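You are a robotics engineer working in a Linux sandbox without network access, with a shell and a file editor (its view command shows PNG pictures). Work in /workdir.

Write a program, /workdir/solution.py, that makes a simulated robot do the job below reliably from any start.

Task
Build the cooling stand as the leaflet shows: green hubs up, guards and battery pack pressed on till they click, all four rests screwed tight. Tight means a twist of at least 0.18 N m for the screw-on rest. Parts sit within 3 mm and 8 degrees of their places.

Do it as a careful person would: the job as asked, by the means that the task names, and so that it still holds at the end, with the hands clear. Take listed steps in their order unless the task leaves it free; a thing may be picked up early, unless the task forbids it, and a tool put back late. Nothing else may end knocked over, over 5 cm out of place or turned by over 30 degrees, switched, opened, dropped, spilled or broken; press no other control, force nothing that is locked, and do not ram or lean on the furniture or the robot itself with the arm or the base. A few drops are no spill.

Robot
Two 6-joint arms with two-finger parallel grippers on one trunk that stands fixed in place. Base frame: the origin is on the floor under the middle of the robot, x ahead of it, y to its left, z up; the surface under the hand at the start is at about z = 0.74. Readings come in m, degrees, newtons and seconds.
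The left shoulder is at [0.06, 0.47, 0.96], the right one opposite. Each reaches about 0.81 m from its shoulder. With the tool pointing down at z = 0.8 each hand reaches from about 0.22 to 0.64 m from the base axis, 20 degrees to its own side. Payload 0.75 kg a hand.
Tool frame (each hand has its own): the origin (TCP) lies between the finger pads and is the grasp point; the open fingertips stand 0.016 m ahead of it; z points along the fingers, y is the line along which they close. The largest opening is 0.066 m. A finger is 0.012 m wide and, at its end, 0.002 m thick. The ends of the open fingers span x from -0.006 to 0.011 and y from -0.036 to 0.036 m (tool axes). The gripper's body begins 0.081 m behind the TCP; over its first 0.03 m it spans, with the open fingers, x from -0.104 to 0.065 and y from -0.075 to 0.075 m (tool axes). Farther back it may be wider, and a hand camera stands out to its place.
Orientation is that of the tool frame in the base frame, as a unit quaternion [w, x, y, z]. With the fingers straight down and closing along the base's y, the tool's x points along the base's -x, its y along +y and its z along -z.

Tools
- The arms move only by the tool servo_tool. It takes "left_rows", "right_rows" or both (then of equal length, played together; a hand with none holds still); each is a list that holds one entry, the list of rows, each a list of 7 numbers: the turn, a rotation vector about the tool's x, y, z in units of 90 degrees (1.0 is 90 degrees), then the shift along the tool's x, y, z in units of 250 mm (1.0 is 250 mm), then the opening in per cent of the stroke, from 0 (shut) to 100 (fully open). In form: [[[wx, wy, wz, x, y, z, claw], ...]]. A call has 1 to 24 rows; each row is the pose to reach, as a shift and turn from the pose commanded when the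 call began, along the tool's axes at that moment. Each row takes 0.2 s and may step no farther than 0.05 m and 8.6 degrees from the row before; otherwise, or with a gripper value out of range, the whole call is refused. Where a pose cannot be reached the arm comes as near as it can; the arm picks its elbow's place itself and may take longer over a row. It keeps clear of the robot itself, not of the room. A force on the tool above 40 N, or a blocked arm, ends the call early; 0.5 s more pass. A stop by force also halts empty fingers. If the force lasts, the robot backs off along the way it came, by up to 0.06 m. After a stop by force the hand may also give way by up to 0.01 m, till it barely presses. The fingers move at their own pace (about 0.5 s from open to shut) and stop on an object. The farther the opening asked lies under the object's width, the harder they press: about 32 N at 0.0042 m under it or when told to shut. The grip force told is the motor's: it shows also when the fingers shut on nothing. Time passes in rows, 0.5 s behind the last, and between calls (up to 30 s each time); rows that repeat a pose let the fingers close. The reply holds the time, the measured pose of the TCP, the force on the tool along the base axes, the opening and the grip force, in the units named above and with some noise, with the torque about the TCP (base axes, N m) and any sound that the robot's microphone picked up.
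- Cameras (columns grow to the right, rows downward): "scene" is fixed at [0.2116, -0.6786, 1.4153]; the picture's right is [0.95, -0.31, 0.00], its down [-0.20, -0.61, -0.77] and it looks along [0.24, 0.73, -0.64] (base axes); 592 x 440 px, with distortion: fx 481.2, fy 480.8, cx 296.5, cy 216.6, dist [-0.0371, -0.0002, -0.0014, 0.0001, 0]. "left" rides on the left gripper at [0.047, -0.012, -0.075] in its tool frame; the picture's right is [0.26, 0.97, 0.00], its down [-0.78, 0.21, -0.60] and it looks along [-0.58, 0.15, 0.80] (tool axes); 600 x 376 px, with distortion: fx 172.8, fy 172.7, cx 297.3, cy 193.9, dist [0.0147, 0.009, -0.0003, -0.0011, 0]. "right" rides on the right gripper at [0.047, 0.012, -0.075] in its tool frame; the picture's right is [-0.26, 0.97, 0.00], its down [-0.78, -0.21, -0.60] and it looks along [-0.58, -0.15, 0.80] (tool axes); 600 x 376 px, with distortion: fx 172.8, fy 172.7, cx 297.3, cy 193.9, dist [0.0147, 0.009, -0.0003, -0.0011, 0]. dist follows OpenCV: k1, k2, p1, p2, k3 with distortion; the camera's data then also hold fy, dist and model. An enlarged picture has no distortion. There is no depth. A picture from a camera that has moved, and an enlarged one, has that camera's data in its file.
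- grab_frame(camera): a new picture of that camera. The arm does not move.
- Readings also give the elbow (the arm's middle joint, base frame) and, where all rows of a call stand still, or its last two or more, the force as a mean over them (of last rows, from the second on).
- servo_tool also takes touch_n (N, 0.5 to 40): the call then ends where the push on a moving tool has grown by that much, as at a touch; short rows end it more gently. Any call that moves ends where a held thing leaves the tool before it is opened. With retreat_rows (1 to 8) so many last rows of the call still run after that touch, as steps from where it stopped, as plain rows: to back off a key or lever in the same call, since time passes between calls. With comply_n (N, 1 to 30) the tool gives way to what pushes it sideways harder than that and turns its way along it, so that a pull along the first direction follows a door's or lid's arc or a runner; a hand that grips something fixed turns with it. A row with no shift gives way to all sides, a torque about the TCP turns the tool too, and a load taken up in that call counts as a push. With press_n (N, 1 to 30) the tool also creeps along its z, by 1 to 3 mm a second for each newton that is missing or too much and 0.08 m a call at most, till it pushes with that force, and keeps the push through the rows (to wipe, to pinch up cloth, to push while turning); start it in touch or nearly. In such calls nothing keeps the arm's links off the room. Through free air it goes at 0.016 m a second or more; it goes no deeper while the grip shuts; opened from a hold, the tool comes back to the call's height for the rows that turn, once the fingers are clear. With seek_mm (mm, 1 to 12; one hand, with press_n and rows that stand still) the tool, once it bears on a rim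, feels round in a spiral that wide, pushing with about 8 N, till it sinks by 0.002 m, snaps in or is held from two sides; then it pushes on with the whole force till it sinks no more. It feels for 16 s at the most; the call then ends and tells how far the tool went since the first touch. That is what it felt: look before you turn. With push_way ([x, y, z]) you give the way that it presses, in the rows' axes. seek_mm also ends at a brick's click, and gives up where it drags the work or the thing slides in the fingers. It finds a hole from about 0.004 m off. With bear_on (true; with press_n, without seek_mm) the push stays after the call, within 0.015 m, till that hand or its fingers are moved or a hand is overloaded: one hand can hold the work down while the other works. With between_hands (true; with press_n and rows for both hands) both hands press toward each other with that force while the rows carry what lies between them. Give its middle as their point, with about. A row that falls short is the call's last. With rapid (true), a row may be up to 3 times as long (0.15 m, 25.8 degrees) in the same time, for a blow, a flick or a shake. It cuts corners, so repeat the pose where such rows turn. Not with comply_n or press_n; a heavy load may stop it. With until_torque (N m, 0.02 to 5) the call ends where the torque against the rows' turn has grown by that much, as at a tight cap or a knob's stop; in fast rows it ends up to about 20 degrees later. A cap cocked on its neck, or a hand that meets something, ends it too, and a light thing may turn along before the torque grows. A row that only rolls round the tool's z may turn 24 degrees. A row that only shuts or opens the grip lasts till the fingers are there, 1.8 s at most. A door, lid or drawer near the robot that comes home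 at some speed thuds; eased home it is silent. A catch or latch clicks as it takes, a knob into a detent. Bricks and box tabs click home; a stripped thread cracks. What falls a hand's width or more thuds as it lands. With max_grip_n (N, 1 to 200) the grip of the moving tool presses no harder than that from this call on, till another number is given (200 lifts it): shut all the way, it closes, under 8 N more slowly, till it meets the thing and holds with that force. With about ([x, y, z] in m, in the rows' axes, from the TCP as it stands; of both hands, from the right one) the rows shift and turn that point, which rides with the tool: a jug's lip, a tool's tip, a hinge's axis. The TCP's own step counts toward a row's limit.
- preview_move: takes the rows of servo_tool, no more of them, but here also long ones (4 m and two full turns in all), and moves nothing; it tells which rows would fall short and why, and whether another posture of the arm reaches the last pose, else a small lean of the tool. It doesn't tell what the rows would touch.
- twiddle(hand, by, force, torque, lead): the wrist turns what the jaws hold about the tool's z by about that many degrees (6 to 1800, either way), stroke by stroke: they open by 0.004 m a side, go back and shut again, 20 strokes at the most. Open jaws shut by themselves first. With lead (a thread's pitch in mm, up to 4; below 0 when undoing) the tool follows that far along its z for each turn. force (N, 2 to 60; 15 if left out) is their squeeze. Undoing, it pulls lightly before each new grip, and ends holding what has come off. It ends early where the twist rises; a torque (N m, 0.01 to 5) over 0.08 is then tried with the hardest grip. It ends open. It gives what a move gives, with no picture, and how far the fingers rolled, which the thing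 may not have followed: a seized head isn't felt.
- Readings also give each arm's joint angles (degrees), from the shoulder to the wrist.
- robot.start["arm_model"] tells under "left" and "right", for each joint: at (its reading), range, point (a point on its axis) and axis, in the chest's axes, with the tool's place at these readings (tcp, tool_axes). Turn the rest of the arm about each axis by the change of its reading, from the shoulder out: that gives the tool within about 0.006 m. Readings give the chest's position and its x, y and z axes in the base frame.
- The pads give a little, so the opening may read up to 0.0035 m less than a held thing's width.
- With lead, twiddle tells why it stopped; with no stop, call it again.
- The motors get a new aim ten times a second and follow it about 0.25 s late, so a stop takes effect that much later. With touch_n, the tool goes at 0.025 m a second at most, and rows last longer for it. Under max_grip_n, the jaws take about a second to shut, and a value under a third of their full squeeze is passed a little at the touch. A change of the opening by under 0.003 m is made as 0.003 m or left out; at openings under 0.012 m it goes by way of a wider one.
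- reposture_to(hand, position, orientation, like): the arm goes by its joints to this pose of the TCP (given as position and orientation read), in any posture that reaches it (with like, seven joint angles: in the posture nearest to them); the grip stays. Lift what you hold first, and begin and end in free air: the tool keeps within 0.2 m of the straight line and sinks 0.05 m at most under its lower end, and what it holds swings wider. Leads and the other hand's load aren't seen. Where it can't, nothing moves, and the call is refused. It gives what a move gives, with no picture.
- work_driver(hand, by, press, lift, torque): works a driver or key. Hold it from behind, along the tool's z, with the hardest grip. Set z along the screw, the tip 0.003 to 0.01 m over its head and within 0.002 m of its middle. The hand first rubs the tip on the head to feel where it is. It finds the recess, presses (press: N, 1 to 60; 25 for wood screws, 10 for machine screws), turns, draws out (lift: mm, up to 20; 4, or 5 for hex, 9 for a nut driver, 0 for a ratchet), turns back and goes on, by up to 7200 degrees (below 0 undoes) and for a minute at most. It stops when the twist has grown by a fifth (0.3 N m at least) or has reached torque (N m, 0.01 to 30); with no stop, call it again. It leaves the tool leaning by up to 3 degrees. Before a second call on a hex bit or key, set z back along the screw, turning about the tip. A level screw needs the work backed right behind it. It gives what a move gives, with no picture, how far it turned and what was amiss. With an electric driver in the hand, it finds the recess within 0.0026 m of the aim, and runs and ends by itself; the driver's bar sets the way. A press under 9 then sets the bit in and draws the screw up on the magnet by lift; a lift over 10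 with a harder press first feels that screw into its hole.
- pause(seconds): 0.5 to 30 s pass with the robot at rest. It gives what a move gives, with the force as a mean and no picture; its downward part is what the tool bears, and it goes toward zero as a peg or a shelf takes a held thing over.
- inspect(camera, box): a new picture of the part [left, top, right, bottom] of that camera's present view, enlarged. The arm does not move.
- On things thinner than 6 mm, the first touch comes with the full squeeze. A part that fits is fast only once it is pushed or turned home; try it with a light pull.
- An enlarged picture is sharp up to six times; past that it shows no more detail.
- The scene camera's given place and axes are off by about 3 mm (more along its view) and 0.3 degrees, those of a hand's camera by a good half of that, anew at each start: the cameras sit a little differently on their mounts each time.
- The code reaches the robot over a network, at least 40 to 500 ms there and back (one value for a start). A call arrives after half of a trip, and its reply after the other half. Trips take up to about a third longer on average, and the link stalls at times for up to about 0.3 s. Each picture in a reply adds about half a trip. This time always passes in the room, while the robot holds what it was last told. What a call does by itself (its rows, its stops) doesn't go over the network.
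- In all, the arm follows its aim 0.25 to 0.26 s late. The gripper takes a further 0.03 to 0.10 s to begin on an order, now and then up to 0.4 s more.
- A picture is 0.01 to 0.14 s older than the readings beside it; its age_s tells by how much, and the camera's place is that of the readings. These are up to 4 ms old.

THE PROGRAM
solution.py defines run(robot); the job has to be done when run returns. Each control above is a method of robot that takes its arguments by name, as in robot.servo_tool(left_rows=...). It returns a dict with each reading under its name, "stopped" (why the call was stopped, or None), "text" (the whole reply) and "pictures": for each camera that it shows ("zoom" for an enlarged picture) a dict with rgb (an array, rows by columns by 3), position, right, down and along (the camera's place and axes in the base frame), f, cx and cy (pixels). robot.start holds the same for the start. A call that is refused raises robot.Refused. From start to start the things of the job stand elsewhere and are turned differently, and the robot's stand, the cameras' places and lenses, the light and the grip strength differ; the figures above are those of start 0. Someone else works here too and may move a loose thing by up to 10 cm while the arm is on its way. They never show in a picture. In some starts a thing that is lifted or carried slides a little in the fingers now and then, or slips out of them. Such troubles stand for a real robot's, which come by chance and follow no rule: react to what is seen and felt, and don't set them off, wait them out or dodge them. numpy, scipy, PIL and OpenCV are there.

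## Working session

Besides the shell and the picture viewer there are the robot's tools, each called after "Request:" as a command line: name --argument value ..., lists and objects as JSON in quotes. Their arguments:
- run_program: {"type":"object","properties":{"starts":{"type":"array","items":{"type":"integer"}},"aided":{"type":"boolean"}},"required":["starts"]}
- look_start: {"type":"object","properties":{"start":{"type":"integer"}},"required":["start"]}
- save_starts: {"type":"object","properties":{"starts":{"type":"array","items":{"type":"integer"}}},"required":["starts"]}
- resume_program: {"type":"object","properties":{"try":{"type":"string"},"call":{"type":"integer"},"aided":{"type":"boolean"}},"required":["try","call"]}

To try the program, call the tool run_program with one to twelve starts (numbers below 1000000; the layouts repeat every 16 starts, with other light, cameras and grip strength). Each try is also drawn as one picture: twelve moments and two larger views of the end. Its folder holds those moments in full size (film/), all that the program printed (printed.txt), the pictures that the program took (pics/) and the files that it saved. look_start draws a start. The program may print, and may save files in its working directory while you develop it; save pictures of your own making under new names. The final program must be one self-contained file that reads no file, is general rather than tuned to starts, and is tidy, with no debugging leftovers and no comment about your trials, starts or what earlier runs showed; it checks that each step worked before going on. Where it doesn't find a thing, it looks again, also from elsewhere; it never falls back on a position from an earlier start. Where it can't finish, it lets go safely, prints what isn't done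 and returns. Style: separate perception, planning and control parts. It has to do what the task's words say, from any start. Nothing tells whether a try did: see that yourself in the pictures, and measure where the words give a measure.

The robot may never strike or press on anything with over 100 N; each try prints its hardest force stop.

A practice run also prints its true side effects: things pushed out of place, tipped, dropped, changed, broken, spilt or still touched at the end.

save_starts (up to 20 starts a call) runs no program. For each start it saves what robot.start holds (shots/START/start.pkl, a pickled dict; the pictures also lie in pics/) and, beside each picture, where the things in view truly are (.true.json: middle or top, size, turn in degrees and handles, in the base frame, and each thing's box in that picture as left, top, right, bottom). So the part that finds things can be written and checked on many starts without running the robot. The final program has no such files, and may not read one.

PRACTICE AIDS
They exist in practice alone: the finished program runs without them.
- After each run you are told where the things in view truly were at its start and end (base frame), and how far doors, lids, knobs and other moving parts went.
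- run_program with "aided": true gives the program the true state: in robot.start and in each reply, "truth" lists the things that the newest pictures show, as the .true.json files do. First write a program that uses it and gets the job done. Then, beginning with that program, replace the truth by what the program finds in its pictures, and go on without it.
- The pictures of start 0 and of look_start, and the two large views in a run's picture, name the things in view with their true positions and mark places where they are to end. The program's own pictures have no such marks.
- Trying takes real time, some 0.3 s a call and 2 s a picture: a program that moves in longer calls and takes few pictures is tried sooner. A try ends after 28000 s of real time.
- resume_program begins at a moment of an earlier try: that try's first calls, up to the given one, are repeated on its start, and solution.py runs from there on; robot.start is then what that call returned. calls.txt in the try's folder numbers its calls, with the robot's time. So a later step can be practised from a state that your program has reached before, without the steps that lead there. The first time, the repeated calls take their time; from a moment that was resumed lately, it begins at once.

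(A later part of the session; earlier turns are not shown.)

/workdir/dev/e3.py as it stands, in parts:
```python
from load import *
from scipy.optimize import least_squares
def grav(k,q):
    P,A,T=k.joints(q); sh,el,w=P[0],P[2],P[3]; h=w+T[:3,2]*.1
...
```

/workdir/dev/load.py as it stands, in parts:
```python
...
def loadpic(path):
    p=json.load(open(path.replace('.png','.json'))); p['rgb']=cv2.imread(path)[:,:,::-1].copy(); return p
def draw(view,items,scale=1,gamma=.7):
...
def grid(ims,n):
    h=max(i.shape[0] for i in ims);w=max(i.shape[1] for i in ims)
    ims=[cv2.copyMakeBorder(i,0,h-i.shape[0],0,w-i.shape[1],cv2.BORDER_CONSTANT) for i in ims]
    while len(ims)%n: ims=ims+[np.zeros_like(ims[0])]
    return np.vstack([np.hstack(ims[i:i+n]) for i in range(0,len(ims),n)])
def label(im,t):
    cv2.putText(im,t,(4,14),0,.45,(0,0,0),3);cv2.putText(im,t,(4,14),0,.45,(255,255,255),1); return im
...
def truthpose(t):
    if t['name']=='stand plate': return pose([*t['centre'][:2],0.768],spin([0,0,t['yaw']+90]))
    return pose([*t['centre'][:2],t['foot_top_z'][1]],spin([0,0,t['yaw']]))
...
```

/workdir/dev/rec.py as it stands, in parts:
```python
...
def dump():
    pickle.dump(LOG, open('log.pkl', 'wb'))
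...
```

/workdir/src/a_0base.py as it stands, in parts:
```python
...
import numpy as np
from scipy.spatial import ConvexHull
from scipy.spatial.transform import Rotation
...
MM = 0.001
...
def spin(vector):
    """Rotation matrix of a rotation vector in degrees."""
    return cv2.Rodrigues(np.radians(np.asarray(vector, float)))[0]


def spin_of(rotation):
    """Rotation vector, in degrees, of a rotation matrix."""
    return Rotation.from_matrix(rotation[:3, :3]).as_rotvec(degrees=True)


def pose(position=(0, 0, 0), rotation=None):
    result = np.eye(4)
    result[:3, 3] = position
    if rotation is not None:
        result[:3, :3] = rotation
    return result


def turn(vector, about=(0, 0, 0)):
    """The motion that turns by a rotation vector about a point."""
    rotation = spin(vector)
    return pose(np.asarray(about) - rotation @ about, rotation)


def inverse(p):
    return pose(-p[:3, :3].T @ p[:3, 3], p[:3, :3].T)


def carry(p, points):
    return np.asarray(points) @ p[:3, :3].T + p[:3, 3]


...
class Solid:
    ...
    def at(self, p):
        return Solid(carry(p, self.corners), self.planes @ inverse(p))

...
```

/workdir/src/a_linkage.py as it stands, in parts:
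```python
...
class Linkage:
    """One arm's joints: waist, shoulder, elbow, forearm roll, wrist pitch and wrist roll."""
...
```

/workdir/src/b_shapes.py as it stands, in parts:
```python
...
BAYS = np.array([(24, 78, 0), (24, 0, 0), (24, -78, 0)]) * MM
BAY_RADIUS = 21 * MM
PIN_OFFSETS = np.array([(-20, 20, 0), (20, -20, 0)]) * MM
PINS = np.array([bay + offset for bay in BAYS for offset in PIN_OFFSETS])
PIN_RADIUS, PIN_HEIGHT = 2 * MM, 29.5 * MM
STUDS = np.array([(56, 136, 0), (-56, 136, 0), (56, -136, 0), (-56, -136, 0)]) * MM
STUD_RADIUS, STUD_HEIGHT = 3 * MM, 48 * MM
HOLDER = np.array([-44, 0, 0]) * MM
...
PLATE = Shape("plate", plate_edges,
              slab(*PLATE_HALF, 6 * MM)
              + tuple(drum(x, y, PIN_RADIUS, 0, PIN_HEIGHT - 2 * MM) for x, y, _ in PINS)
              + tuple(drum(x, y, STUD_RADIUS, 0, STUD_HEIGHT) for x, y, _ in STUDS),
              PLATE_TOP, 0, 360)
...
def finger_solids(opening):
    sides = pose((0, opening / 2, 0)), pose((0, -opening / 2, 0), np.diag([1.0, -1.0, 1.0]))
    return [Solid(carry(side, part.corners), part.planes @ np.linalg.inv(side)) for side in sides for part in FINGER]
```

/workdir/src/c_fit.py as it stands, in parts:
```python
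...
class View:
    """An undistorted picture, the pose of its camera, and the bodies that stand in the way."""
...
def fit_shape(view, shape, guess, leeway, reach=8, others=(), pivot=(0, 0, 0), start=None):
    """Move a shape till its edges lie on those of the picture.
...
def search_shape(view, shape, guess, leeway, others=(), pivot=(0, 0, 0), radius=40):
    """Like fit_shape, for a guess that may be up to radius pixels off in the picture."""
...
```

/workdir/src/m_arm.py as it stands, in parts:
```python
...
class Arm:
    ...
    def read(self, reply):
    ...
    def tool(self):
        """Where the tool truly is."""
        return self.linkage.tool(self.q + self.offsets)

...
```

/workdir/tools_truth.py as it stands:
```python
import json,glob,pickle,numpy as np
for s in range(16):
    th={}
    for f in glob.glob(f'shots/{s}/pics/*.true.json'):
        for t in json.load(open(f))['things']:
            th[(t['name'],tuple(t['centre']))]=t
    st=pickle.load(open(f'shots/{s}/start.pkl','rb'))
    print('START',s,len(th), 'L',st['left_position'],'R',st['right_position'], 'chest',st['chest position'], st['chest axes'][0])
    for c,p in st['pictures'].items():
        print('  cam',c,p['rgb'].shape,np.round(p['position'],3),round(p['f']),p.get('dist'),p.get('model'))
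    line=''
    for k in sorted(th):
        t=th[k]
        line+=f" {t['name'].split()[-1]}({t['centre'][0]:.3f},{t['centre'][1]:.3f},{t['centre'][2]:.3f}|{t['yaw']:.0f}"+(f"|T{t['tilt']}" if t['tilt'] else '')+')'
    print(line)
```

Request:
run_program --starts '[4,7,8,9,13,15]' --aided true

```text
start 4: the program ran to its end; ended at 135 s after 79 calls; force stops 0; side effects: none; picture: runs/017_start4/film.png
truly, at the start (base frame, m): stand plate middle [0.525, 0.15, 0.784], turned -90.0 degrees; dust filter middle [0.38, 0.245, 0.756], turned -90.0 degrees; quiet case fan middle [0.471, 0.557, 0.757], turned 94.0 degrees; dust filter middle [0.392, 0.16, 0.756], turned -73.0 degrees; quiet case fan middle [0.504, 0.355, 0.759], turned 88.0 degrees; dust filter middle [0.367, 0.052, 0.756], turned -149.0 degrees; quiet case fan middle [0.662, 0.531, 0.753], turned -68.0 degrees; spacer post middle [0.516, -0.221, 0.771], turned 31.0 degrees; spacer post middle [0.537, -0.092, 0.771], turned -50.0 degrees; spacer post middle [0.38, -0.213, 0.771], turned -163.0 degrees; spacer post middle [0.567, -0.164, 0.771], turned 29.0 degrees; finger guard middle [0.572, 0.48, 0.756], turned -25.0 degrees; finger guard middle [0.382, 0.36, 0.756], turned 32.0 degrees; finger guard middle [0.374, 0.623, 0.744], turned -146.0 degrees; screw-on rest middle [0.343, -0.029, 0.76], turned 173.0 degrees; screw-on rest middle [0.448, -0.227, 0.76], turned 114.0 degrees
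truly, at the end (base frame, m): stand plate middle [0.525, 0.15, 0.784], turned -90.0 degrees; dust filter middle [0.38, 0.245, 0.756], turned -90.0 degrees; quiet case fan middle [0.471, 0.557, 0.757], turned 94.0 degrees; dust filter middle [0.392, 0.16, 0.756], turned -73.0 degrees; quiet case fan middle [0.504, 0.355, 0.759], turned 88.0 degrees; dust filter middle [0.367, 0.052, 0.756], turned -149.0 degrees; quiet case fan middle [0.662, 0.531, 0.753], turned -68.0 degrees; spacer post middle [0.516, -0.221, 0.771], turned 31.0 degrees; spacer post middle [0.537, -0.092, 0.771], turned -50.0 degrees; spacer post middle [0.38, -0.213, 0.771], turned -163.0 degrees; spacer post middle [0.567, -0.164, 0.771], turned 29.0 degrees; finger guard middle [0.572, 0.48, 0.756], turned -25.0 degrees; finger guard middle [0.382, 0.36, 0.756], turned 32.0 degrees; finger guard middle [0.374, 0.623, 0.744], turned -146.0 degrees; screw-on rest middle [0.343, -0.029, 0.76], turned 173.0 degrees; screw-on rest middle [0.448, -0.227, 0.76], turned 114.0 degrees

start 7: the program ran to its end; ended at 159 s after 80 calls; force stops 0; side effects: none; picture: runs/017_start7/film.png
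truly, at the start (base frame, m): stand plate middle [0.525, 0.1, 0.784], turned -90.0 degrees; dust filter middle [0.407, 0.209, 0.756], turned 75.0 degrees; quiet case fan middle [0.495, 0.522, 0.754], turned 106.0 degrees; dust filter middle [0.372, 0.119, 0.756], turned -45.0 degrees; quiet case fan middle [0.66, 0.391, 0.754], turned 42.0 degrees; dust filter middle [0.402, -0.019, 0.756], turned -113.0 degrees; quiet case fan middle [0.581, 0.534, 0.754], turned -38.0 degrees; spacer post middle [0.539, -0.259, 0.771], turned 130.0 degrees; spacer post middle [0.338, 0.059, 0.771], turned -167.0 degrees; spacer post middle [0.567, -0.32, 0.75], turned 180.0 degrees; spacer post middle [0.572, -0.091, 0.771], turned 10.0 degrees; finger guard middle [0.368, 0.388, 0.756], turned 151.0 degrees; finger guard middle [0.573, 0.361, 0.756], turned -36.0 degrees; finger guard middle [0.349, 0.549, 0.744], turned 76.0 degrees; screw-on rest middle [0.67, -0.196, 0.748], turned -107.0 degrees; screw-on rest middle [0.575, -0.211, 0.76], turned 67.0 degrees
truly, at the end (base frame, m): stand plate middle [0.525, 0.1, 0.784], turned -90.0 degrees; dust filter middle [0.407, 0.209, 0.756], turned 75.0 degrees; quiet case fan middle [0.495, 0.522, 0.754], turned 106.0 degrees; dust filter middle [0.372, 0.119, 0.756], turned -45.0 degrees; quiet case fan middle [0.66, 0.391, 0.754], turned 42.0 degrees; dust filter middle [0.402, -0.019, 0.756], turned -113.0 degrees; quiet case fan middle [0.581, 0.534, 0.754], turned -38.0 degrees; spacer post middle [0.539, -0.259, 0.771], turned 130.0 degrees; spacer post middle [0.338, 0.059, 0.771], turned -167.0 degrees; spacer post middle [0.567, -0.32, 0.75], turned 180.0 degrees; spacer post middle [0.572, -0.091, 0.771], turned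 10.0 degrees; finger guard middle [0.368, 0.388, 0.756], turned 151.0 degrees; finger guard middle [0.573, 0.361, 0.756], turned -36.0 degrees; finger guard middle [0.349, 0.549, 0.744], turned 76.0 degrees; screw-on rest middle [0.67, -0.196, 0.748], turned -107.0 degrees; screw-on rest middle [0.575, -0.211, 0.76], turned 67.0 degrees

start 8: the program ran to its end; ended at 124 s after 79 calls; force stops 0; side effects: none; picture: runs/017_start8/film.png
truly, at the start (base frame, m): stand plate middle [0.525, 0.05, 0.784], turned -90.0 degrees; dust filter middle [0.355, 0.135, 0.756], turned 85.0 degrees; quiet case fan middle [0.352, 0.435, 0.759], turned 174.0 degrees; dust filter middle [0.425, 0.307, 0.756], turned 92.0 degrees; quiet case fan middle [0.522, 0.474, 0.754], turned -27.0 degrees; dust filter middle [0.359, -0.073, 0.756], turned 121.0 degrees; quiet case fan middle [0.555, 0.386, 0.759], turned -62.0 degrees; spacer post middle [0.522, -0.146, 0.771], turned -37.0 degrees; spacer post middle [0.571, -0.327, 0.771], turned 141.0 degrees; spacer post middle [0.626, 0.109, 0.771], turned 7.0 degrees; spacer post middle [0.652, -0.319, 0.75], turned 86.0 degrees; finger guard middle [0.433, 0.466, 0.753], turned -42.0 degrees; finger guard middle [0.708, 0.444, 0.744], turned -49.0 degrees; finger guard middle [0.501, 0.264, 0.756], turned 156.0 degrees; screw-on rest middle [0.659, -0.196, 0.748], turned -46.0 degrees; screw-on rest middle [0.356, -0.192, 0.76], turned -136.0 degrees
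truly, at the end (base frame, m): stand plate middle [0.525, 0.05, 0.784], turned -90.0 degrees; dust filter middle [0.355, 0.135, 0.756], turned 85.0 degrees; quiet case fan middle [0.352, 0.435, 0.759], turned 174.0 degrees; dust filter middle [0.425, 0.307, 0.756], turned 92.0 degrees; quiet case fan middle [0.522, 0.474, 0.754], turned -27.0 degrees; dust filter middle [0.359, -0.073, 0.756], turned 121.0 degrees; quiet case fan middle [0.555, 0.386, 0.759], turned -62.0 degrees; spacer post middle [0.522, -0.146, 0.771], turned -37.0 degrees; spacer post middle [0.626, 0.109, 0.771], turned 7.0 degrees; spacer post middle [0.652, -0.319, 0.75], turned 86.0 degrees; finger guard middle [0.433, 0.466, 0.753], turned -42.0 degrees; finger guard middle [0.708, 0.444, 0.744], turned -49.0 degrees; finger guard middle [0.501, 0.264, 0.756], turned 156.0 degrees; screw-on rest middle [0.356, -0.192, 0.76], turned -136.0 degrees; screw-on rest middle [0.422, -0.311, 0.76], turned -160.0 degrees; screw-on rest middle [0.411, -0.228, 0.76], turned -172.0 degrees

start 9: the program ran to its end; ended at 131 s after 78 calls; force stops 0; side effects: none; picture: runs/017_start9/film.png
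truly, at the start (base frame, m): stand plate middle [0.525, 0.05, 0.784], turned -90.0 degrees; dust filter middle [0.392, 0.132, 0.756], turned -118.0 degrees; quiet case fan middle [0.492, 0.371, 0.759], turned -119.0 degrees; dust filter middle [0.4, 0.056, 0.756], turned -94.0 degrees; quiet case fan middle [0.572, 0.36, 0.759], turned -177.0 degrees; dust filter middle [0.383, -0.018, 0.756], turned 160.0 degrees; quiet case fan middle [0.579, 0.254, 0.759], turned 56.0 degrees; spacer post middle [0.653, -0.263, 0.759], turned -31.0 degrees; spacer post middle [0.652, -0.221, 0.75], turned 81.0 degrees; spacer post middle [0.565, -0.268, 0.771], turned 30.0 degrees; spacer post middle [0.447, -0.155, 0.771], turned -153.0 degrees; finger guard middle [0.498, 0.525, 0.744], turned 152.0 degrees; finger guard middle [0.374, 0.358, 0.756], turned -65.0 degrees; finger guard middle [0.707, 0.419, 0.744], turned 159.0 degrees; screw-on rest middle [0.502, -0.164, 0.76], turned -16.0 degrees; screw-on rest middle [0.596, -0.324, 0.76], turned -143.0 degrees
truly, at the end (base frame, m): stand plate middle [0.525, 0.05, 0.784], turned -90.0 degrees; dust filter middle [0.392, 0.132, 0.756], turned -118.0 degrees; quiet case fan middle [0.492, 0.371, 0.759], turned -119.0 degrees; dust filter middle [0.4, 0.056, 0.756], turned -94.0 degrees; quiet case fan middle [0.572, 0.36, 0.759], turned -177.0 degrees; dust filter middle [0.383, -0.018, 0.756], turned 160.0 degrees; quiet case fan middle [0.579, 0.254, 0.759], turned 56.0 degrees; spacer post middle [0.653, -0.263, 0.759], turned -31.0 degrees; spacer post middle [0.652, -0.221, 0.75], turned 81.0 degrees; spacer post middle [0.565, -0.268, 0.771], turned 30.0 degrees; spacer post middle [0.447, -0.155, 0.771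], turned -153.0 degrees; finger guard middle [0.498, 0.525, 0.744], turned 152.0 degrees; finger guard middle [0.374, 0.358, 0.756], turned -65.0 degrees; finger guard middle [0.707, 0.419, 0.744], turned 159.0 degrees; screw-on rest middle [0.502, -0.164, 0.76], turned -16.0 degrees; screw-on rest middle [0.596, -0.324, 0.76], turned -143.0 degrees

start 13: the program ran to its end; ended at 157 s after 81 calls; force stops 0; side effects: none; picture: runs/017_start13/film.png
truly, at the start (base frame, m): stand plate middle [0.475, 0.1, 0.784], turned -90.0 degrees; dust filter middle [0.324, 0.255, 0.756], turned 132.0 degrees; quiet case fan middle [0.429, 0.527, 0.754], turned -150.0 degrees; dust filter middle [0.337, 0.359, 0.756], turned -118.0 degrees; quiet case fan middle [0.568, 0.434, 0.759], turned 119.0 degrees; dust filter middle [0.378, -0.252, 0.756], turned -170.0 degrees; quiet case fan middle [0.304, 0.121, 0.759], turned -99.0 degrees; spacer post middle [0.55, -0.225, 0.771], turned 29.0 degrees; spacer post middle [0.485, -0.201, 0.771], turned 26.0 degrees; spacer post middle [0.302, -0.235, 0.771], turned -83.0 degrees; spacer post middle [0.484, -0.139, 0.771], turned 11.0 degrees; finger guard middle [0.436, 0.432, 0.756], turned -62.0 degrees; finger guard middle [0.556, 0.518, 0.752], turned -80.0 degrees; finger guard middle [0.54, 0.323, 0.756], turned -35.0 degrees; screw-on rest middle [0.495, -0.255, 0.76], turned -3.0 degrees; screw-on rest middle [0.302, 0.016, 0.76], turned -180.0 degrees
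truly, at the end (base frame, m): stand plate middle [0.475, 0.1, 0.784], turned -90.0 degrees; dust filter middle [0.324, 0.255, 0.756], turned 132.0 degrees; quiet case fan middle [0.429, 0.527, 0.754], turned -150.0 degrees; dust filter middle [0.337, 0.359, 0.756], turned -118.0 degrees; quiet case fan middle [0.568, 0.434, 0.759], turned 119.0 degrees; dust filter middle [0.378, -0.252, 0.756], turned -170.0 degrees; quiet case fan middle [0.304, 0.121, 0.759], turned -99.0 degrees; spacer post middle [0.55, -0.225, 0.771], turned 29.0 degrees; spacer post middle [0.485, -0.201, 0.771], turned 26.0 degrees; spacer post middle [0.302, -0.235, 0.771], turned -83.0 degrees; spacer post middle [0.484, -0.139, 0.771], turned 11.0 degrees; finger guard middle [0.436, 0.432, 0.756], turned -62.0 degrees; finger guard middle [0.556, 0.518, 0.752], turned -80.0 degrees; finger guard middle [0.54, 0.323, 0.756], turned -35.0 degrees; screw-on rest middle [0.495, -0.255, 0.76], turned -3.0 degrees; screw-on rest middle [0.302, 0.016, 0.76], turned -180.0 degrees

start 15: the program ran to its end; ended at 143 s after 78 calls; force stops 0; side effects: none; picture: runs/017_start15/film.png
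truly, at the start (base frame, m): stand plate middle [0.525, 0.05, 0.784], turned -90.0 degrees; dust filter middle [0.479, 0.248, 0.756], turned 173.0 degrees; quiet case fan middle [0.367, 0.24, 0.759], turned -63.0 degrees; dust filter middle [0.4, 0.055, 0.756], turned 129.0 degrees; quiet case fan middle [0.4, 0.484, 0.747], turned -3.0 degrees; dust filter middle [0.682, -0.223, 0.744], turned 107.0 degrees; quiet case fan middle [0.647, 0.301, 0.755], turned -97.0 degrees; spacer post middle [0.342, -0.117, 0.771], turned 171.0 degrees; spacer post middle [0.396, -0.243, 0.771], turned -152.0 degrees; spacer post middle [0.512, -0.229, 0.771], turned -179.0 degrees; spacer post middle [0.582, -0.262, 0.771], turned 145.0 degrees; finger guard middle [0.385, 0.385, 0.756], turned -90.0 degrees; finger guard middle [0.454, 0.356, 0.756], turned 1.0 degrees; finger guard middle [0.547, 0.433, 0.756], turned -12.0 degrees; screw-on rest middle [0.362, -0.174, 0.76], turned -36.0 degrees; screw-on rest middle [0.495, -0.279, 0.76], turned 159.0 degrees
truly, at the end (base frame, m): stand plate middle [0.525, 0.05, 0.784], turned -90.0 degrees; dust filter middle [0.479, 0.248, 0.756], turned 173.0 degrees; quiet case fan middle [0.367, 0.24, 0.759], turned -63.0 degrees; dust filter middle [0.4, 0.055, 0.756], turned 129.0 degrees; quiet case fan middle [0.4, 0.484, 0.747], turned -3.0 degrees; dust filter middle [0.682, -0.223, 0.744], turned 107.0 degrees; quiet case fan middle [0.647, 0.301, 0.755], turned -97.0 degrees; spacer post middle [0.342, -0.117, 0.771], turned 171.0 degrees; spacer post middle [0.396, -0.243, 0.771], turned -152.0 degrees; spacer post middle [0.512, -0.229, 0.771], turned -179.0 degrees; spacer post middle [0.582, -0.262, 0.771], turned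 145.0 degrees; finger guard middle [0.385, 0.385, 0.756], turned -90.0 degrees; finger guard middle [0.454, 0.356, 0.756], turned 1.0 degrees; finger guard middle [0.547, 0.433, 0.756], turned -12.0 degrees; screw-on rest middle [0.362, -0.174, 0.76], turned -36.0 degrees; screw-on rest middle [0.495, -0.279, 0.76], turned 159.0 degrees
```

```bash
cd /workdir && cat > dev/views.py <<'E'
from load import *
def views(run):
    L=pickle.load(open(f'../runs/{run}/log.pkl','rb')); st=L[0]['r']; out=[]
    lk={s:Linkage(st,s) for s in('left','right')}
    for e in L:
        if e['kind']=='view':
            e=dict(e); e['pic']=loadpic(f"../runs/{run}/pics/{e['n']:03d}_zoom.png"); e['lk']=lk[e['side']]; out.append(e)
    th=[e for e in L if e['kind']=='things']
    return out,(th[0]['things'] if th else []),st
def mkview(e,off=np.zeros(6),mount=None):
    m=e['mount'] if mount is None else mount
    return View(e['pic'],e['lk'].tool(e['q']+off)@m,[s.at(inverse(m)) for s in finger_solids(e['opening'])])
if __name__=='__main__':
    V,_,_=views(sys.argv[1]); V=[e for e in V if e['tag']==sys.argv[2]]
    sc=float(sys.argv[4]) if len(sys.argv)>4 else .66
    cv2.imwrite('../pics/m.png',grid([label(cv2.resize(draw(mkview(e),[]),None,fx=sc,fy=sc,interpolation=cv2.INTER_AREA),f"{e['n']} {e['side']}") for e in V],int(sys.argv[3])))
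E
cd dev && python3 views.py 016_start1 survey 3 .8
```

```text
Traceback (most recent call last):
  File "/workdir/dev/views.py", line 14, in <module>
    V,_,_=views(sys.argv[1]); V=[e for e in V if e['tag']==sys.argv[2]]
          ~~~~~^^^^^^^^^^^^^
  File "/workdir/dev/views.py", line 7, in views
    e=dict(e); e['pic']=loadpic(f"../runs/{run}/pics/{e['n']:03d}_zoom.png"); e['lk']=lk[e['side']]; out.append(e)
                        ~~~~~~~^^^^^^^^^^^^^^^^^^^^^^^^^^^^^^^^^^^^^^^^^^^^^
  File "/workdir/dev/load.py", line 6, in loadpic
    p=json.load(open(path.replace('.png','.json'))); p['rgb']=cv2.imread(path)[:,:,::-1].copy(); return p
                ~~~~^^^^^^^^^^^^^^^^^^^^^^^^^^^^^^
FileNotFoundError: [Errno 2] No such file or directory: '../runs/016_start1/pics/004_zoom.json'
```

View /workdir/pics/m.png

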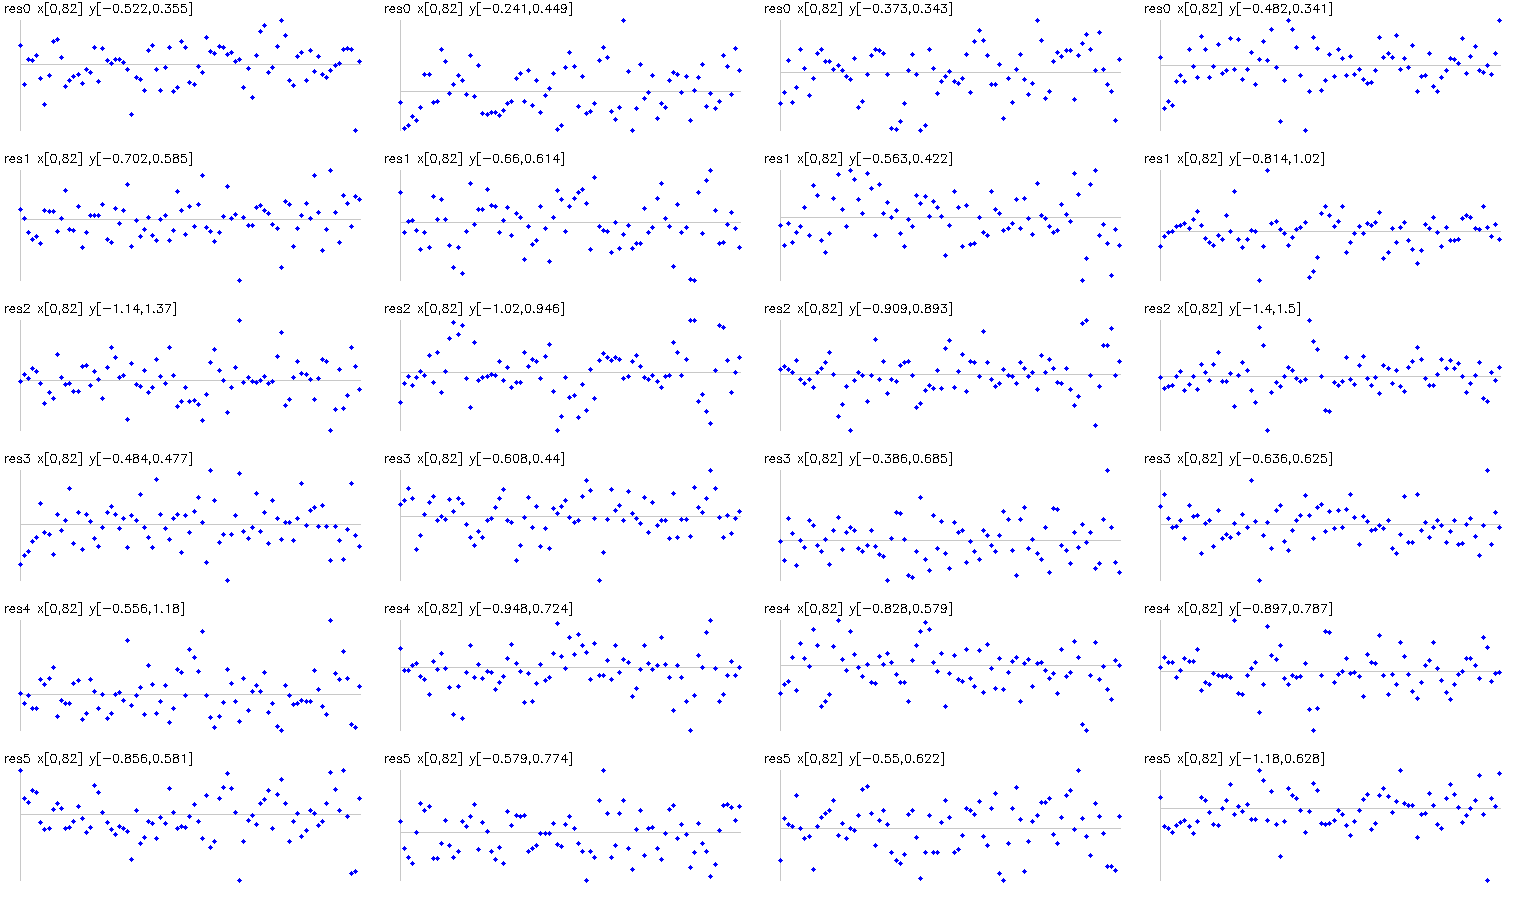

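```bash
cd /workdir && ls runs/016_start1 runs/016_start1/pics | head -40; head -12 runs/016_start1/calls.txt | cut -c1-160
```

```text
runs/016_start1:
calls.txt
film
film.png
log.pkl
pics
printed.txt
solution.py

runs/016_start1/pics:
000_left.json
000_left.png
000_right.json
000_right.png
000_scene.json
000_scene.png
005_zoom.json
005_zoom.png
007_zoom.json
007_zoom.png
010_zoom.json
010_zoom.png
013_zoom.json
013_zoom.png
015_zoom.json
015_zoom.png
018_zoom.json
018_zoom.png
021_zoom.json
021_zoom.png
023_zoom.json
023_zoom.png
026_zoom.json
026_zoom.png
028_zoom.json
028_zoom.png
031_zoom.json
031_zoom.png
033_zoom.json
033_zoom.png
1 4.1 s servo_tool
2 7.1 s servo_tool
3 8.9 s servo_tool
4 9.2 s inspect
5 11.9 s servo_tool
6 12.2 s inspect
7 15.3 s servo_tool
8 15.6 s inspect
9 18.3 s servo_tool
10 18.6 s inspect
11 21.7 s servo_tool
12 22.0 s inspect
```

```bash
cd /workdir/dev && sed -i "s/{e\['n'\]:03d}_zoom/{e['n']+1:03d}_zoom/" views.py && python3 views.py 016_start1 survey 3 .8
```

```text
Traceback (most recent call last):
  File "/workdir/dev/views.py", line 14, in <module>
    V,_,_=views(sys.argv[1]); V=[e for e in V if e['tag']==sys.argv[2]]
          ~~~~~^^^^^^^^^^^^^
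  File "/workdir/dev/views.py", line 7, in views
    e=dict(e); e['pic']=loadpic(f"../runs/{run}/pics/{e['n']+1:03d}_zoom.png"); e['lk']=lk[e['side']]; out.append(e)
                        ~~~~~~~^^^^^^^^^^^^^^^^^^^^^^^^^^^^^^^^^^^^^^^^^^^^^^^
  File "/workdir/dev/load.py", line 6, in loadpic
    p=json.load(open(path.replace('.png','.json'))); p['rgb']=cv2.imread(path)[:,:,::-1].copy(); return p
                ~~~~^^^^^^^^^^^^^^^^^^^^^^^^^^^^^^
FileNotFoundError: [Errno 2] No such file or directory: '../runs/016_start1/pics/009_zoom.json'
```

View /workdir/pics/m.png

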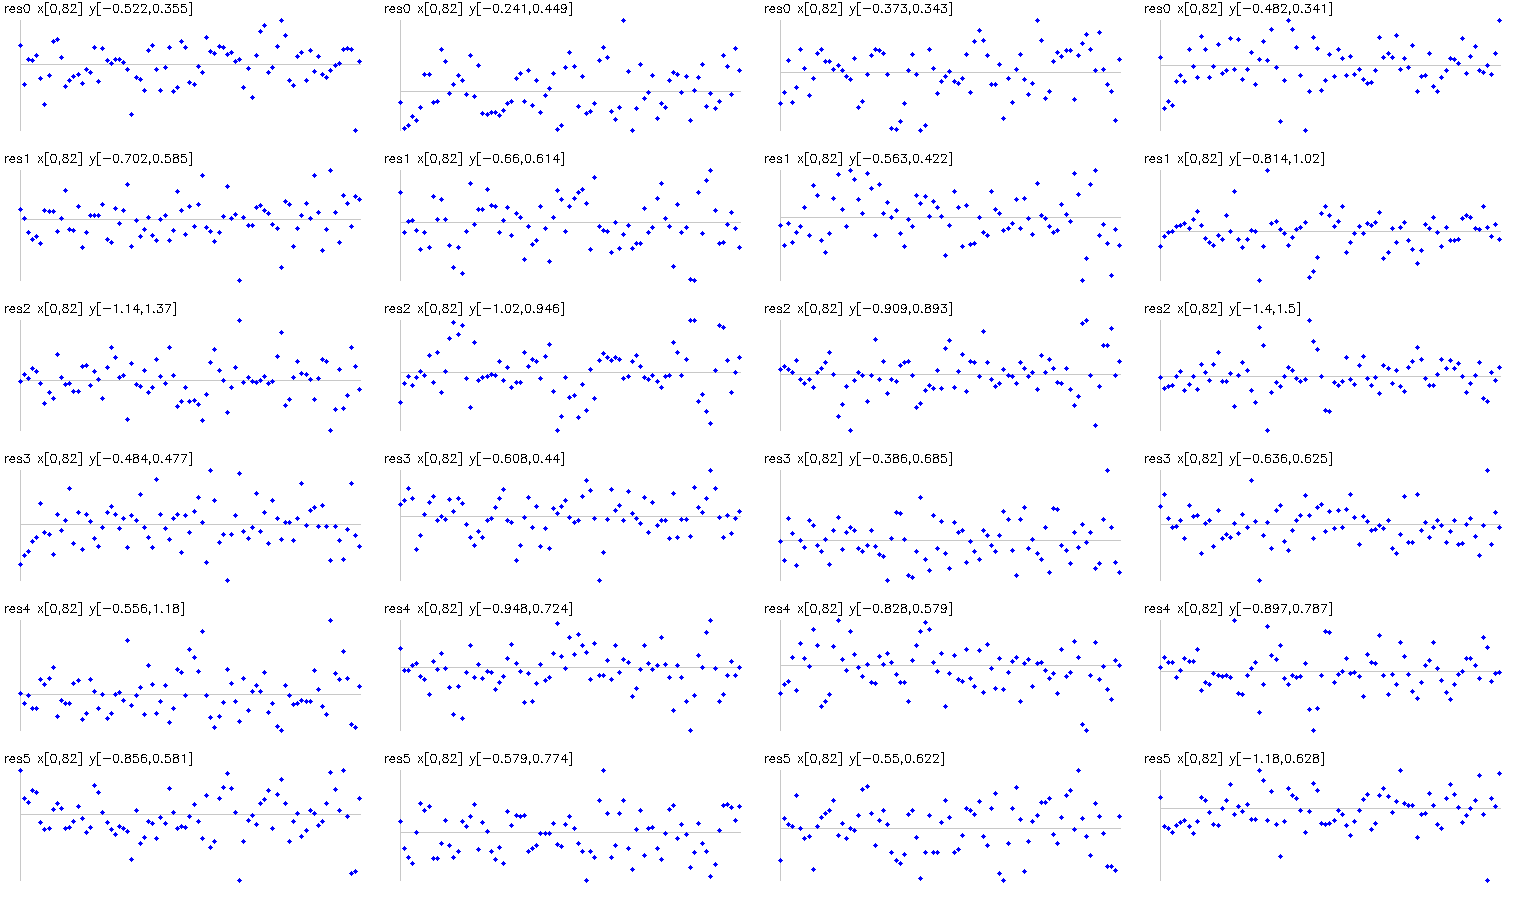

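```bash
cd /workdir/dev && cat > views.py <<'E'
from load import *
def calls(run):
    L=pickle.load(open(f'../runs/{run}/log.pkl','rb')); fs=sorted(glob.glob(f'../runs/{run}/pics/*_zoom.png'),key=lambda f:int(os.path.basename(f).split('_')[0]))
    ins=[e for e in L if e['kind']=='call' and e['name']=='inspect']
    return L,{e['n']:f for e,f in zip(ins,fs[len(fs)-len(ins):])}
def views(run):
    L,F=calls(run); st=L[0]['r']; out=[]
    lk={s:Linkage(st,s) for s in('left','right')}
    for e in L:
        if e['kind']=='view':
            e=dict(e); e['pic']=loadpic(F[e['n']]); e['lk']=lk[e['side']]; out.append(e)
    th=[e for e in L if e['kind']=='things']
    return out,(th[0]['things'] if th else []),st
def mkview(e,off=np.zeros(6),mount=None):
    m=e['mount'] if mount is None else mount
    return View(e['pic'],e['lk'].tool(e['q']+off)@m,[s.at(inverse(m)) for s in finger_solids(e['opening'])])
if __name__=='__main__':
    V,_,_=views(sys.argv[1]); V=[e for e in V if e['tag']==sys.argv[2]]
    sc=float(sys.argv[4]) if len(sys.argv)>4 else .66
    cv2.imwrite('../pics/m.png',grid([label(cv2.resize(draw(mkview(e),[]),None,fx=sc,fy=sc,interpolation=cv2.INTER_AREA),f"{e['n']} {e['side']}") for e in V],int(sys.argv[3])))
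E
rm ../pics/m.png; python3 views.py 016_start1 survey 3 .8 && echo ok
```

```text
ok
```

View /workdir/pics/m.png

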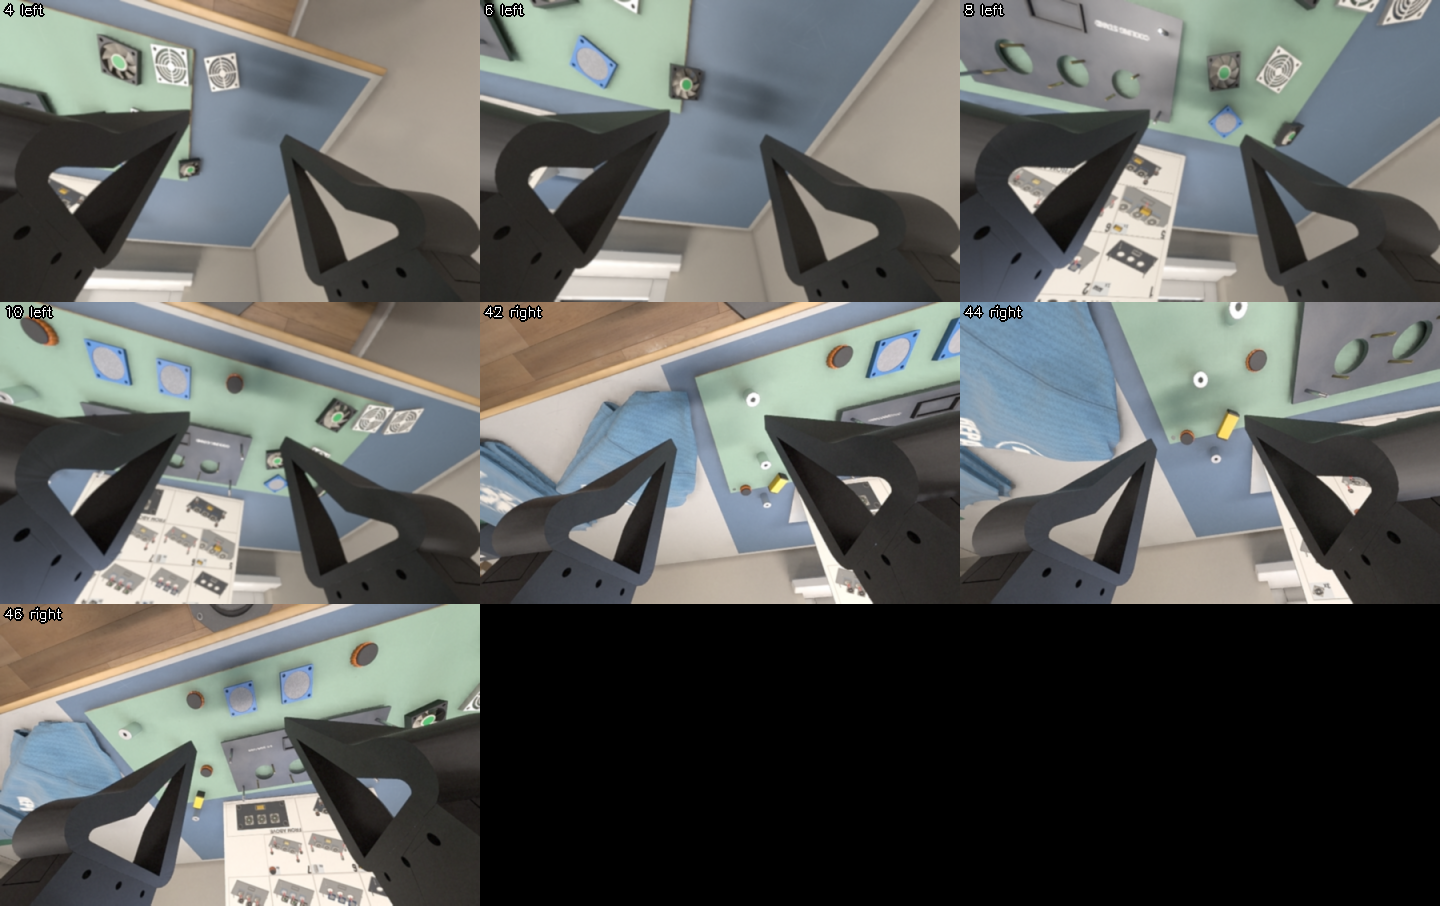

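```bash
cd /workdir && python3 tools_truth.py | grep -E "scene|START" | sed 's/dist.*//' | awk 'NR%2==1{a=$0;next}{print substr(a,index(a,"chest")), $0}' | cut -c1-170; cd dev && python3 views.py 016_start1 hover 4 .62
```

```text
chest [0.0001, -0.0002, 0.9599] [1.0, 0.0004, 0.0]   cam scene (440, 592, 3) [ 0.212 -0.679  1.415] 481 [-0.0371 -0.0002 -0.0014  0.0001  0.    ] radial
chest [0.0, 0.0001, 0.9599] [1.0, 0.0, 0.0]   cam scene (440, 592, 3) [ 0.176 -0.026  1.822] 528 [-0.0371 -0.0002 -0.0014  0.0001  0.    ] radial
chest [0.0, 0.0, 0.9601] [1.0, 0.0004, 0.0]   cam scene (440, 592, 3) [-0.021 -0.694  1.842] 572 [-0.0371 -0.0002 -0.0014  0.0001  0.    ] radial
chest [-0.0, -0.0001, 0.96] [1.0, 0.0004, 0.0]   cam scene (440, 592, 3) [-0.094 -0.1    2.114] 532 [-0.0371 -0.0002 -0.0014  0.0001  0.    ] radial
chest [-0.0, 0.0001, 0.9601] [1.0, 0.0004, 0.0]   cam scene (440, 592, 3) [ 0.32  -0.752  1.796] 572 [-0.0371 -0.0002 -0.0014  0.0001  0.    ] radial
chest [0.0001, -0.0001, 0.9601] [1.0, 0.0004, 0.0]   cam scene (440, 592, 3) [ 0.12  -0.666  1.396] 463 [-0.0371 -0.0002 -0.0014  0.0001  0.    ] radial
chest [-0.0001, 0.0001, 0.96] [1.0, 0.0, 0.0]   cam scene (440, 592, 3) [ 0.232 -0.975  1.598] 572 [-0.0371 -0.0002 -0.0014  0.0001  0.    ] radial
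chest [-0.0, 0.0, 0.96] [1.0, 0.0, 0.0]   cam scene (440, 592, 3) [ 0.303 -0.723  1.408] 484 [-0.0371 -0.0002 -0.0014  0.0001  0.    ] radial
chest [-0.0, 0.0, 0.9601] [1.0, 0.0, 0.0]   cam scene (440, 592, 3) [-0.378 -0.917  1.946] 572 [-0.0371 -0.0002 -0.0014  0.0001  0.    ] radial
chest [-0.0001, -0.0001, 0.9601] [1.0, 0.0, 0.0]   cam scene (440, 592, 3) [-0.336 -0.405  1.203] 445 [-0.0371 -0.0002 -0.0014  0.0001  0.    ] radial
chest [0.0001, -0.0001, 0.96] [1.0, 0.0, 0.0]   cam scene (440, 592, 3) [-0.618 -0.635  2.112] 572 [-0.0371 -0.0002 -0.0014  0.0001  0.    ] radial
chest [0.0, -0.0, 0.96] [1.0, 0.0, 0.0]   cam scene (440, 592, 3) [ 0.159 -0.693  1.464] 484 [-0.0371 -0.0002 -0.0014  0.0001  0.    ] radial
chest [-0.0, 0.0, 0.96] [1.0, 0.0, 0.0]   cam scene (440, 592, 3) [-0.449 -1.517  2.169] 572 [-0.0371 -0.0002 -0.0014  0.0001  0.    ] radial
chest [-0.0, 0.0, 0.9601] [1.0, 0.0, 0.0]   cam scene (440, 592, 3) [ 0.024 -0.606  1.866] 572 [-0.0371 -0.0002 -0.0014  0.0001  0.    ] radial
chest [0.0, -0.0001, 0.9601] [1.0, 0.0, 0.0]   cam scene (440, 592, 3) [-0.471 -0.886  2.01 ] 572 [-0.0371 -0.0002 -0.0014  0.0001  0.    ] radial
chest [0.0, 0.0001, 0.96] [1.0, 0.0, 0.0]   cam scene (440, 592, 3) [ 0.082 -0.976  1.593] 572 [-0.0371 -0.0002 -0.0014  0.0001  0.    ] radial
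```

View /workdir/pics/m.png

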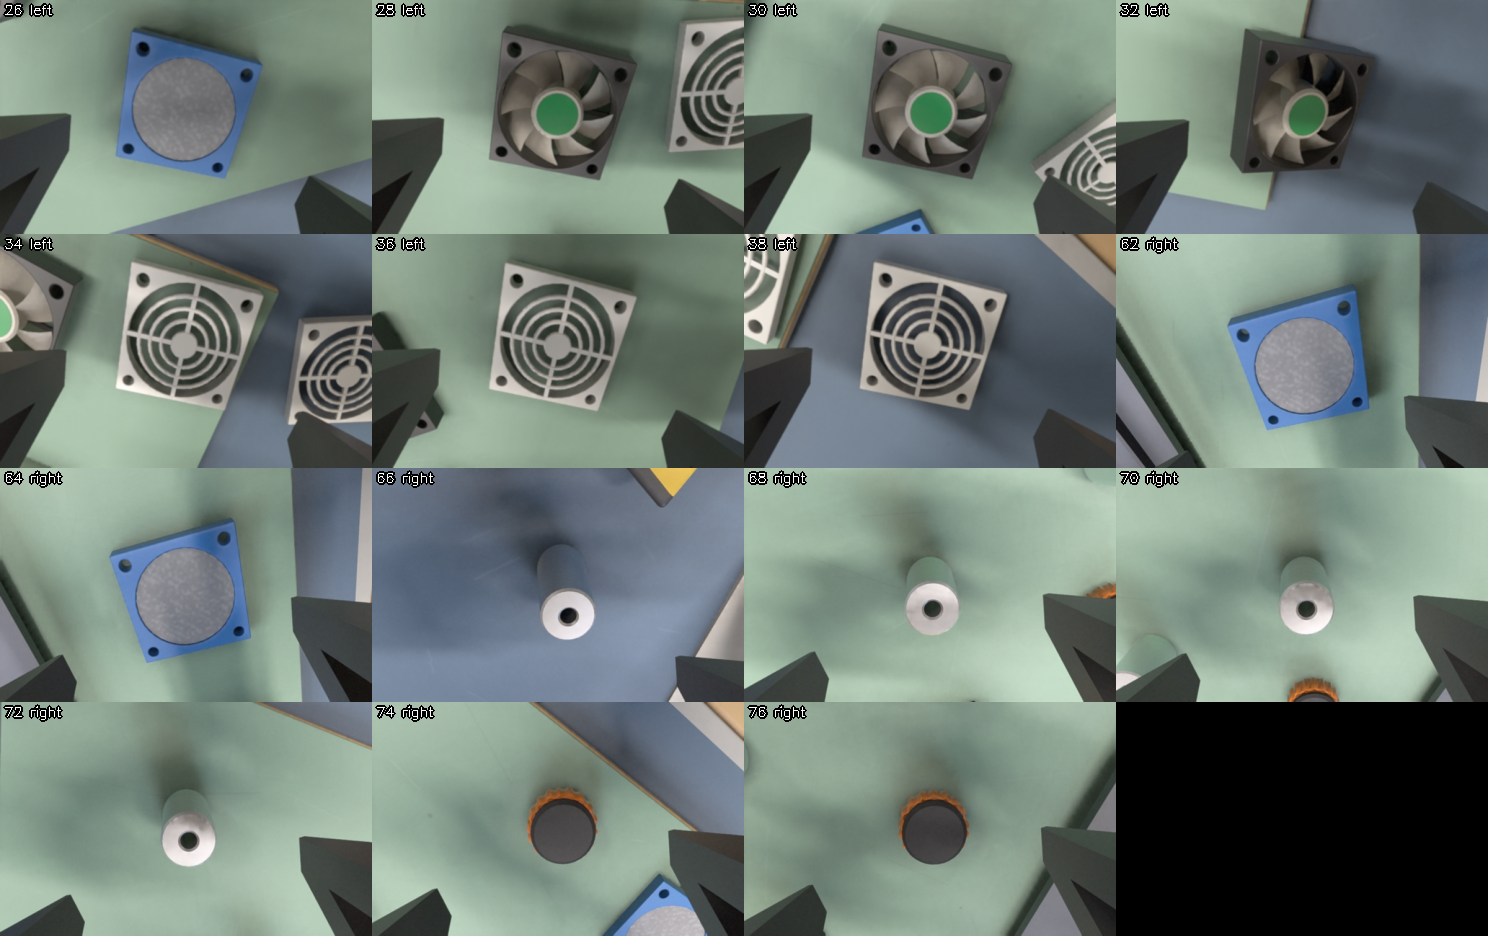

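```bash
cd /workdir && python3 - <<'E'
import re
s=open('src/b_shapes.py').read()
s=s.replace("BAY_RADIUS = 21 * MM","BAY_RADIUS = 21.85 * MM").replace("PIN_RADIUS, PIN_HEIGHT = 2 * MM, 29.5 * MM","PIN_RADIUS, PIN_HEIGHT = 1.85 * MM, 29.4 * MM").replace("STUD_RADIUS, STUD_HEIGHT = 3 * MM, 48 * MM","STUD_RADIUS, STUD_HEIGHT = 2.8 * MM, 48.3 * MM")
open('src/b_shapes.py','w').write(s)
s=open('src/a_0base.py').read()
s=s.replace("from scipy.spatial import ConvexHull","from scipy.optimize import least_squares\nfrom scipy.spatial import ConvexHull")
open('src/a_0base.py','w').write(s)
E
cat > dev/cal0.py <<'E'
from views import *
import time
def solve(S,P0,x0=None):
    sig=np.r_[np.tile([2]*5+[5]+[2]*3+[.25]*3,2),50,50,1,10]
    def parts(x):
        return {sd:(x[k:k+6],pose(x[k+6:k+9]*MM,spin(x[k+9:k+12]))) for sd,k in(('left',0),('right',12))},P0@pose(x[24:27]*MM,spin(Z*x[27]))
    def res(x,raw=False):
        A,P=parts(x); out=[]
        for e,pc in S:
            off,dm=A[e['side']]; T=e['lk'].tool(e['q']+off); E=T@e['mount']@dm@pc@inverse(P); c=T[:3,3]
            out.append(np.r_[(carry(E,c)-c)/MM,spin_of(E)])
        out=np.array(out)
        return out if raw else np.r_[(out/[.5,.5,.5,.12,.12,.12]).ravel(),x/sig]
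    r=least_squares(res,np.zeros(28) if x0 is None else x0,loss='soft_l1',f_scale=2,xtol=1e-4,ftol=1e-4)
    return r.x,*parts(r.x),res(r.x,True)
if __name__=='__main__':
  CAL={}
  for run in sys.argv[1:]:
    V,th,st=views(run); P0=truthpose([t for t in st['truth'] if t['name']=='stand plate'][0]); t0=time.time()
    A={s:(np.zeros(6),np.eye(4)) for s in('left','right')}; P=P0; S=[]; x=None; sc=[]
    for e in V:
        if e['tag']!='calib': continue
        off,dm=A[e['side']]; v=mkview(e,off,e['mount']@dm); first=not any(s[0]['side']==e['side'] for s in S)
        T=e['lk'].tool(e['q']+off)
        fs=[search_shape(v,PLATE,turn(T[:3,2]*r,T[:3,3])@P,[.02]*3+[5]*3,radius=50) for r in ((-5,0,5) if first else (0,))]
        f=max(fs,key=lambda f:f.score); f=fit_shape(v,PLATE,f.place,[.02]*3+[5]*3,4); sc.append((f.score,f.count))
        if f.score>.4: S.append((e,inverse(v.camera)@f.place)); x,A,P,r=solve(S,P0,x)
    print(run,'%.1fs'%(time.time()-t0),'plate',x[24:],'rms',np.sqrt((r**2).mean(0)),'\n L',x[:12],'\n R',x[12:24],'\n',np.array(sc)[:,0])
    pickle.dump((A,P),open(f'cal_{run}.pkl','wb'))
E
cd dev && python3 cal0.py 016_start1 017_start{4,7,8,9,13,15}
```

```text
016_start1 3.5s plate [-2.66 -1.67 -0.4  -0.29] rms [0.46 0.17 0.37 0.06 0.1  0.04] 
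 L [-0.88  0.08  0.05  1.14 -0.3   0.31  0.78  2.4   2.26  0.02 -0.07 -0.06] 
 R [-0.81  0.08 -0.11  1.62  1.6  -1.4   0.28 -1.23 -0.28 -0.17  0.09  0.06] 
 [0.89 0.86 0.85 0.86 0.89 0.86 0.88 0.87 0.79 0.88 0.84 0.83 0.92 0.88]
017_start4 3.4s plate [  7.18 -10.75  -0.27  -0.6 ] rms [0.42 0.22 0.4  0.09 0.1  0.08] 
 L [ 0.1  -0.11 -0.11 -4.1  -3.27 -1.11  0.96  0.61  0.09 -0.15  0.02 -0.01] 
 R [ 0.13 -0.24  0.83 -3.49 -0.49 -4.08  0.38 -0.91 -2.2   0.12 -0.01 -0.02] 
 [0.88 0.86 0.88 0.87 0.87 0.88 0.85 0.85 0.82 0.94 0.85 0.81 0.9  0.86]
017_start7 3.5s plate [ 1.94 -1.07 -0.07 -0.38] rms [0.47 0.23 0.29 0.06 0.11 0.04] 
 L [-1.51  0.44 -0.76  3.29 -0.57 -0.44  1.03  1.02  2.46  0.04 -0.   -0.02] 
 R [-1.02 -0.34  0.26  2.69 -0.19  0.78  1.22  1.11  3.52 -0.    0.08  0.05] 
 [0.89 0.86 0.87 0.86 0.88 0.86 0.87 0.85 0.81 0.89 0.85 0.79 0.91 0.87]
017_start8 3.3s plate [-10.33   1.89  -1.24  -0.01] rms [0.37 0.09 0.27 0.06 0.11 0.03] 
 L [-0.63  0.34 -0.07  1.93  2.45 -3.17 -1.83  0.91 -1.33 -0.09  0.1   0.09] 
 R [ 0.93 -0.09  0.4  -1.39  1.33 -1.1  -2.07  0.3   0.77 -0.12 -0.02  0.01] 
 [0.89 0.89 0.85 0.86 0.91 0.85 0.88 0.86 0.78 0.88 0.83 0.83 0.91 0.87]
017_start9 3.5s plate [-2.55 -1.43 -0.87  0.07] rms [0.49 0.21 0.35 0.05 0.17 0.04] 
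 L [ 1.51 -0.36  0.62 -4.32  0.04  0.02  0.1   0.95 -1.47 -0.2  -0.12 -0.09] 
 R [ 0.47 -0.12  0.33 -1.09  0.06 -2.5  -0.26  0.38 -2.38 -0.02  0.13  0.09] 
 [0.88 0.88 0.86 0.87 0.9  0.86 0.87 0.88 0.82 0.86 0.85 0.85 0.92 0.88]
017_start13 3.4s plate [ 1.24  2.82 -0.71  0.04] rms [0.45 0.24 0.48 0.09 0.11 0.11] 
 L [-0.2   0.06  0.19  0.65 -0.67 -2.38  0.68  1.4   1.26  0.22 -0.   -0.02] 
 R [-0.35  0.26 -0.5   1.75 -0.19 -2.61  1.27  0.76 -1.87 -0.06  0.16  0.09] 
 [0.9  0.88 0.87 0.86 0.9  0.85 0.88 0.84 0.79 0.88 0.83 0.79 0.91 0.86]
017_start15 3.3s plate [-8.73  1.05 -0.01 -0.15] rms [0.49 0.23 0.24 0.06 0.17 0.04] 
 L [ 0.   -0.25  0.47 -0.32  1.66 -1.04 -1.74 -1.74 -0.79  0.02  0.06  0.07] 
 R [ 0.53 -0.23  0.09 -0.28  1.64 -2.23 -1.06  0.33 -2.4   0.01  0.1   0.09] 
 [0.88 0.9  0.82 0.84 0.9  0.84 0.89 0.86 0.77 0.86 0.84 0.82 0.91 0.87]
```

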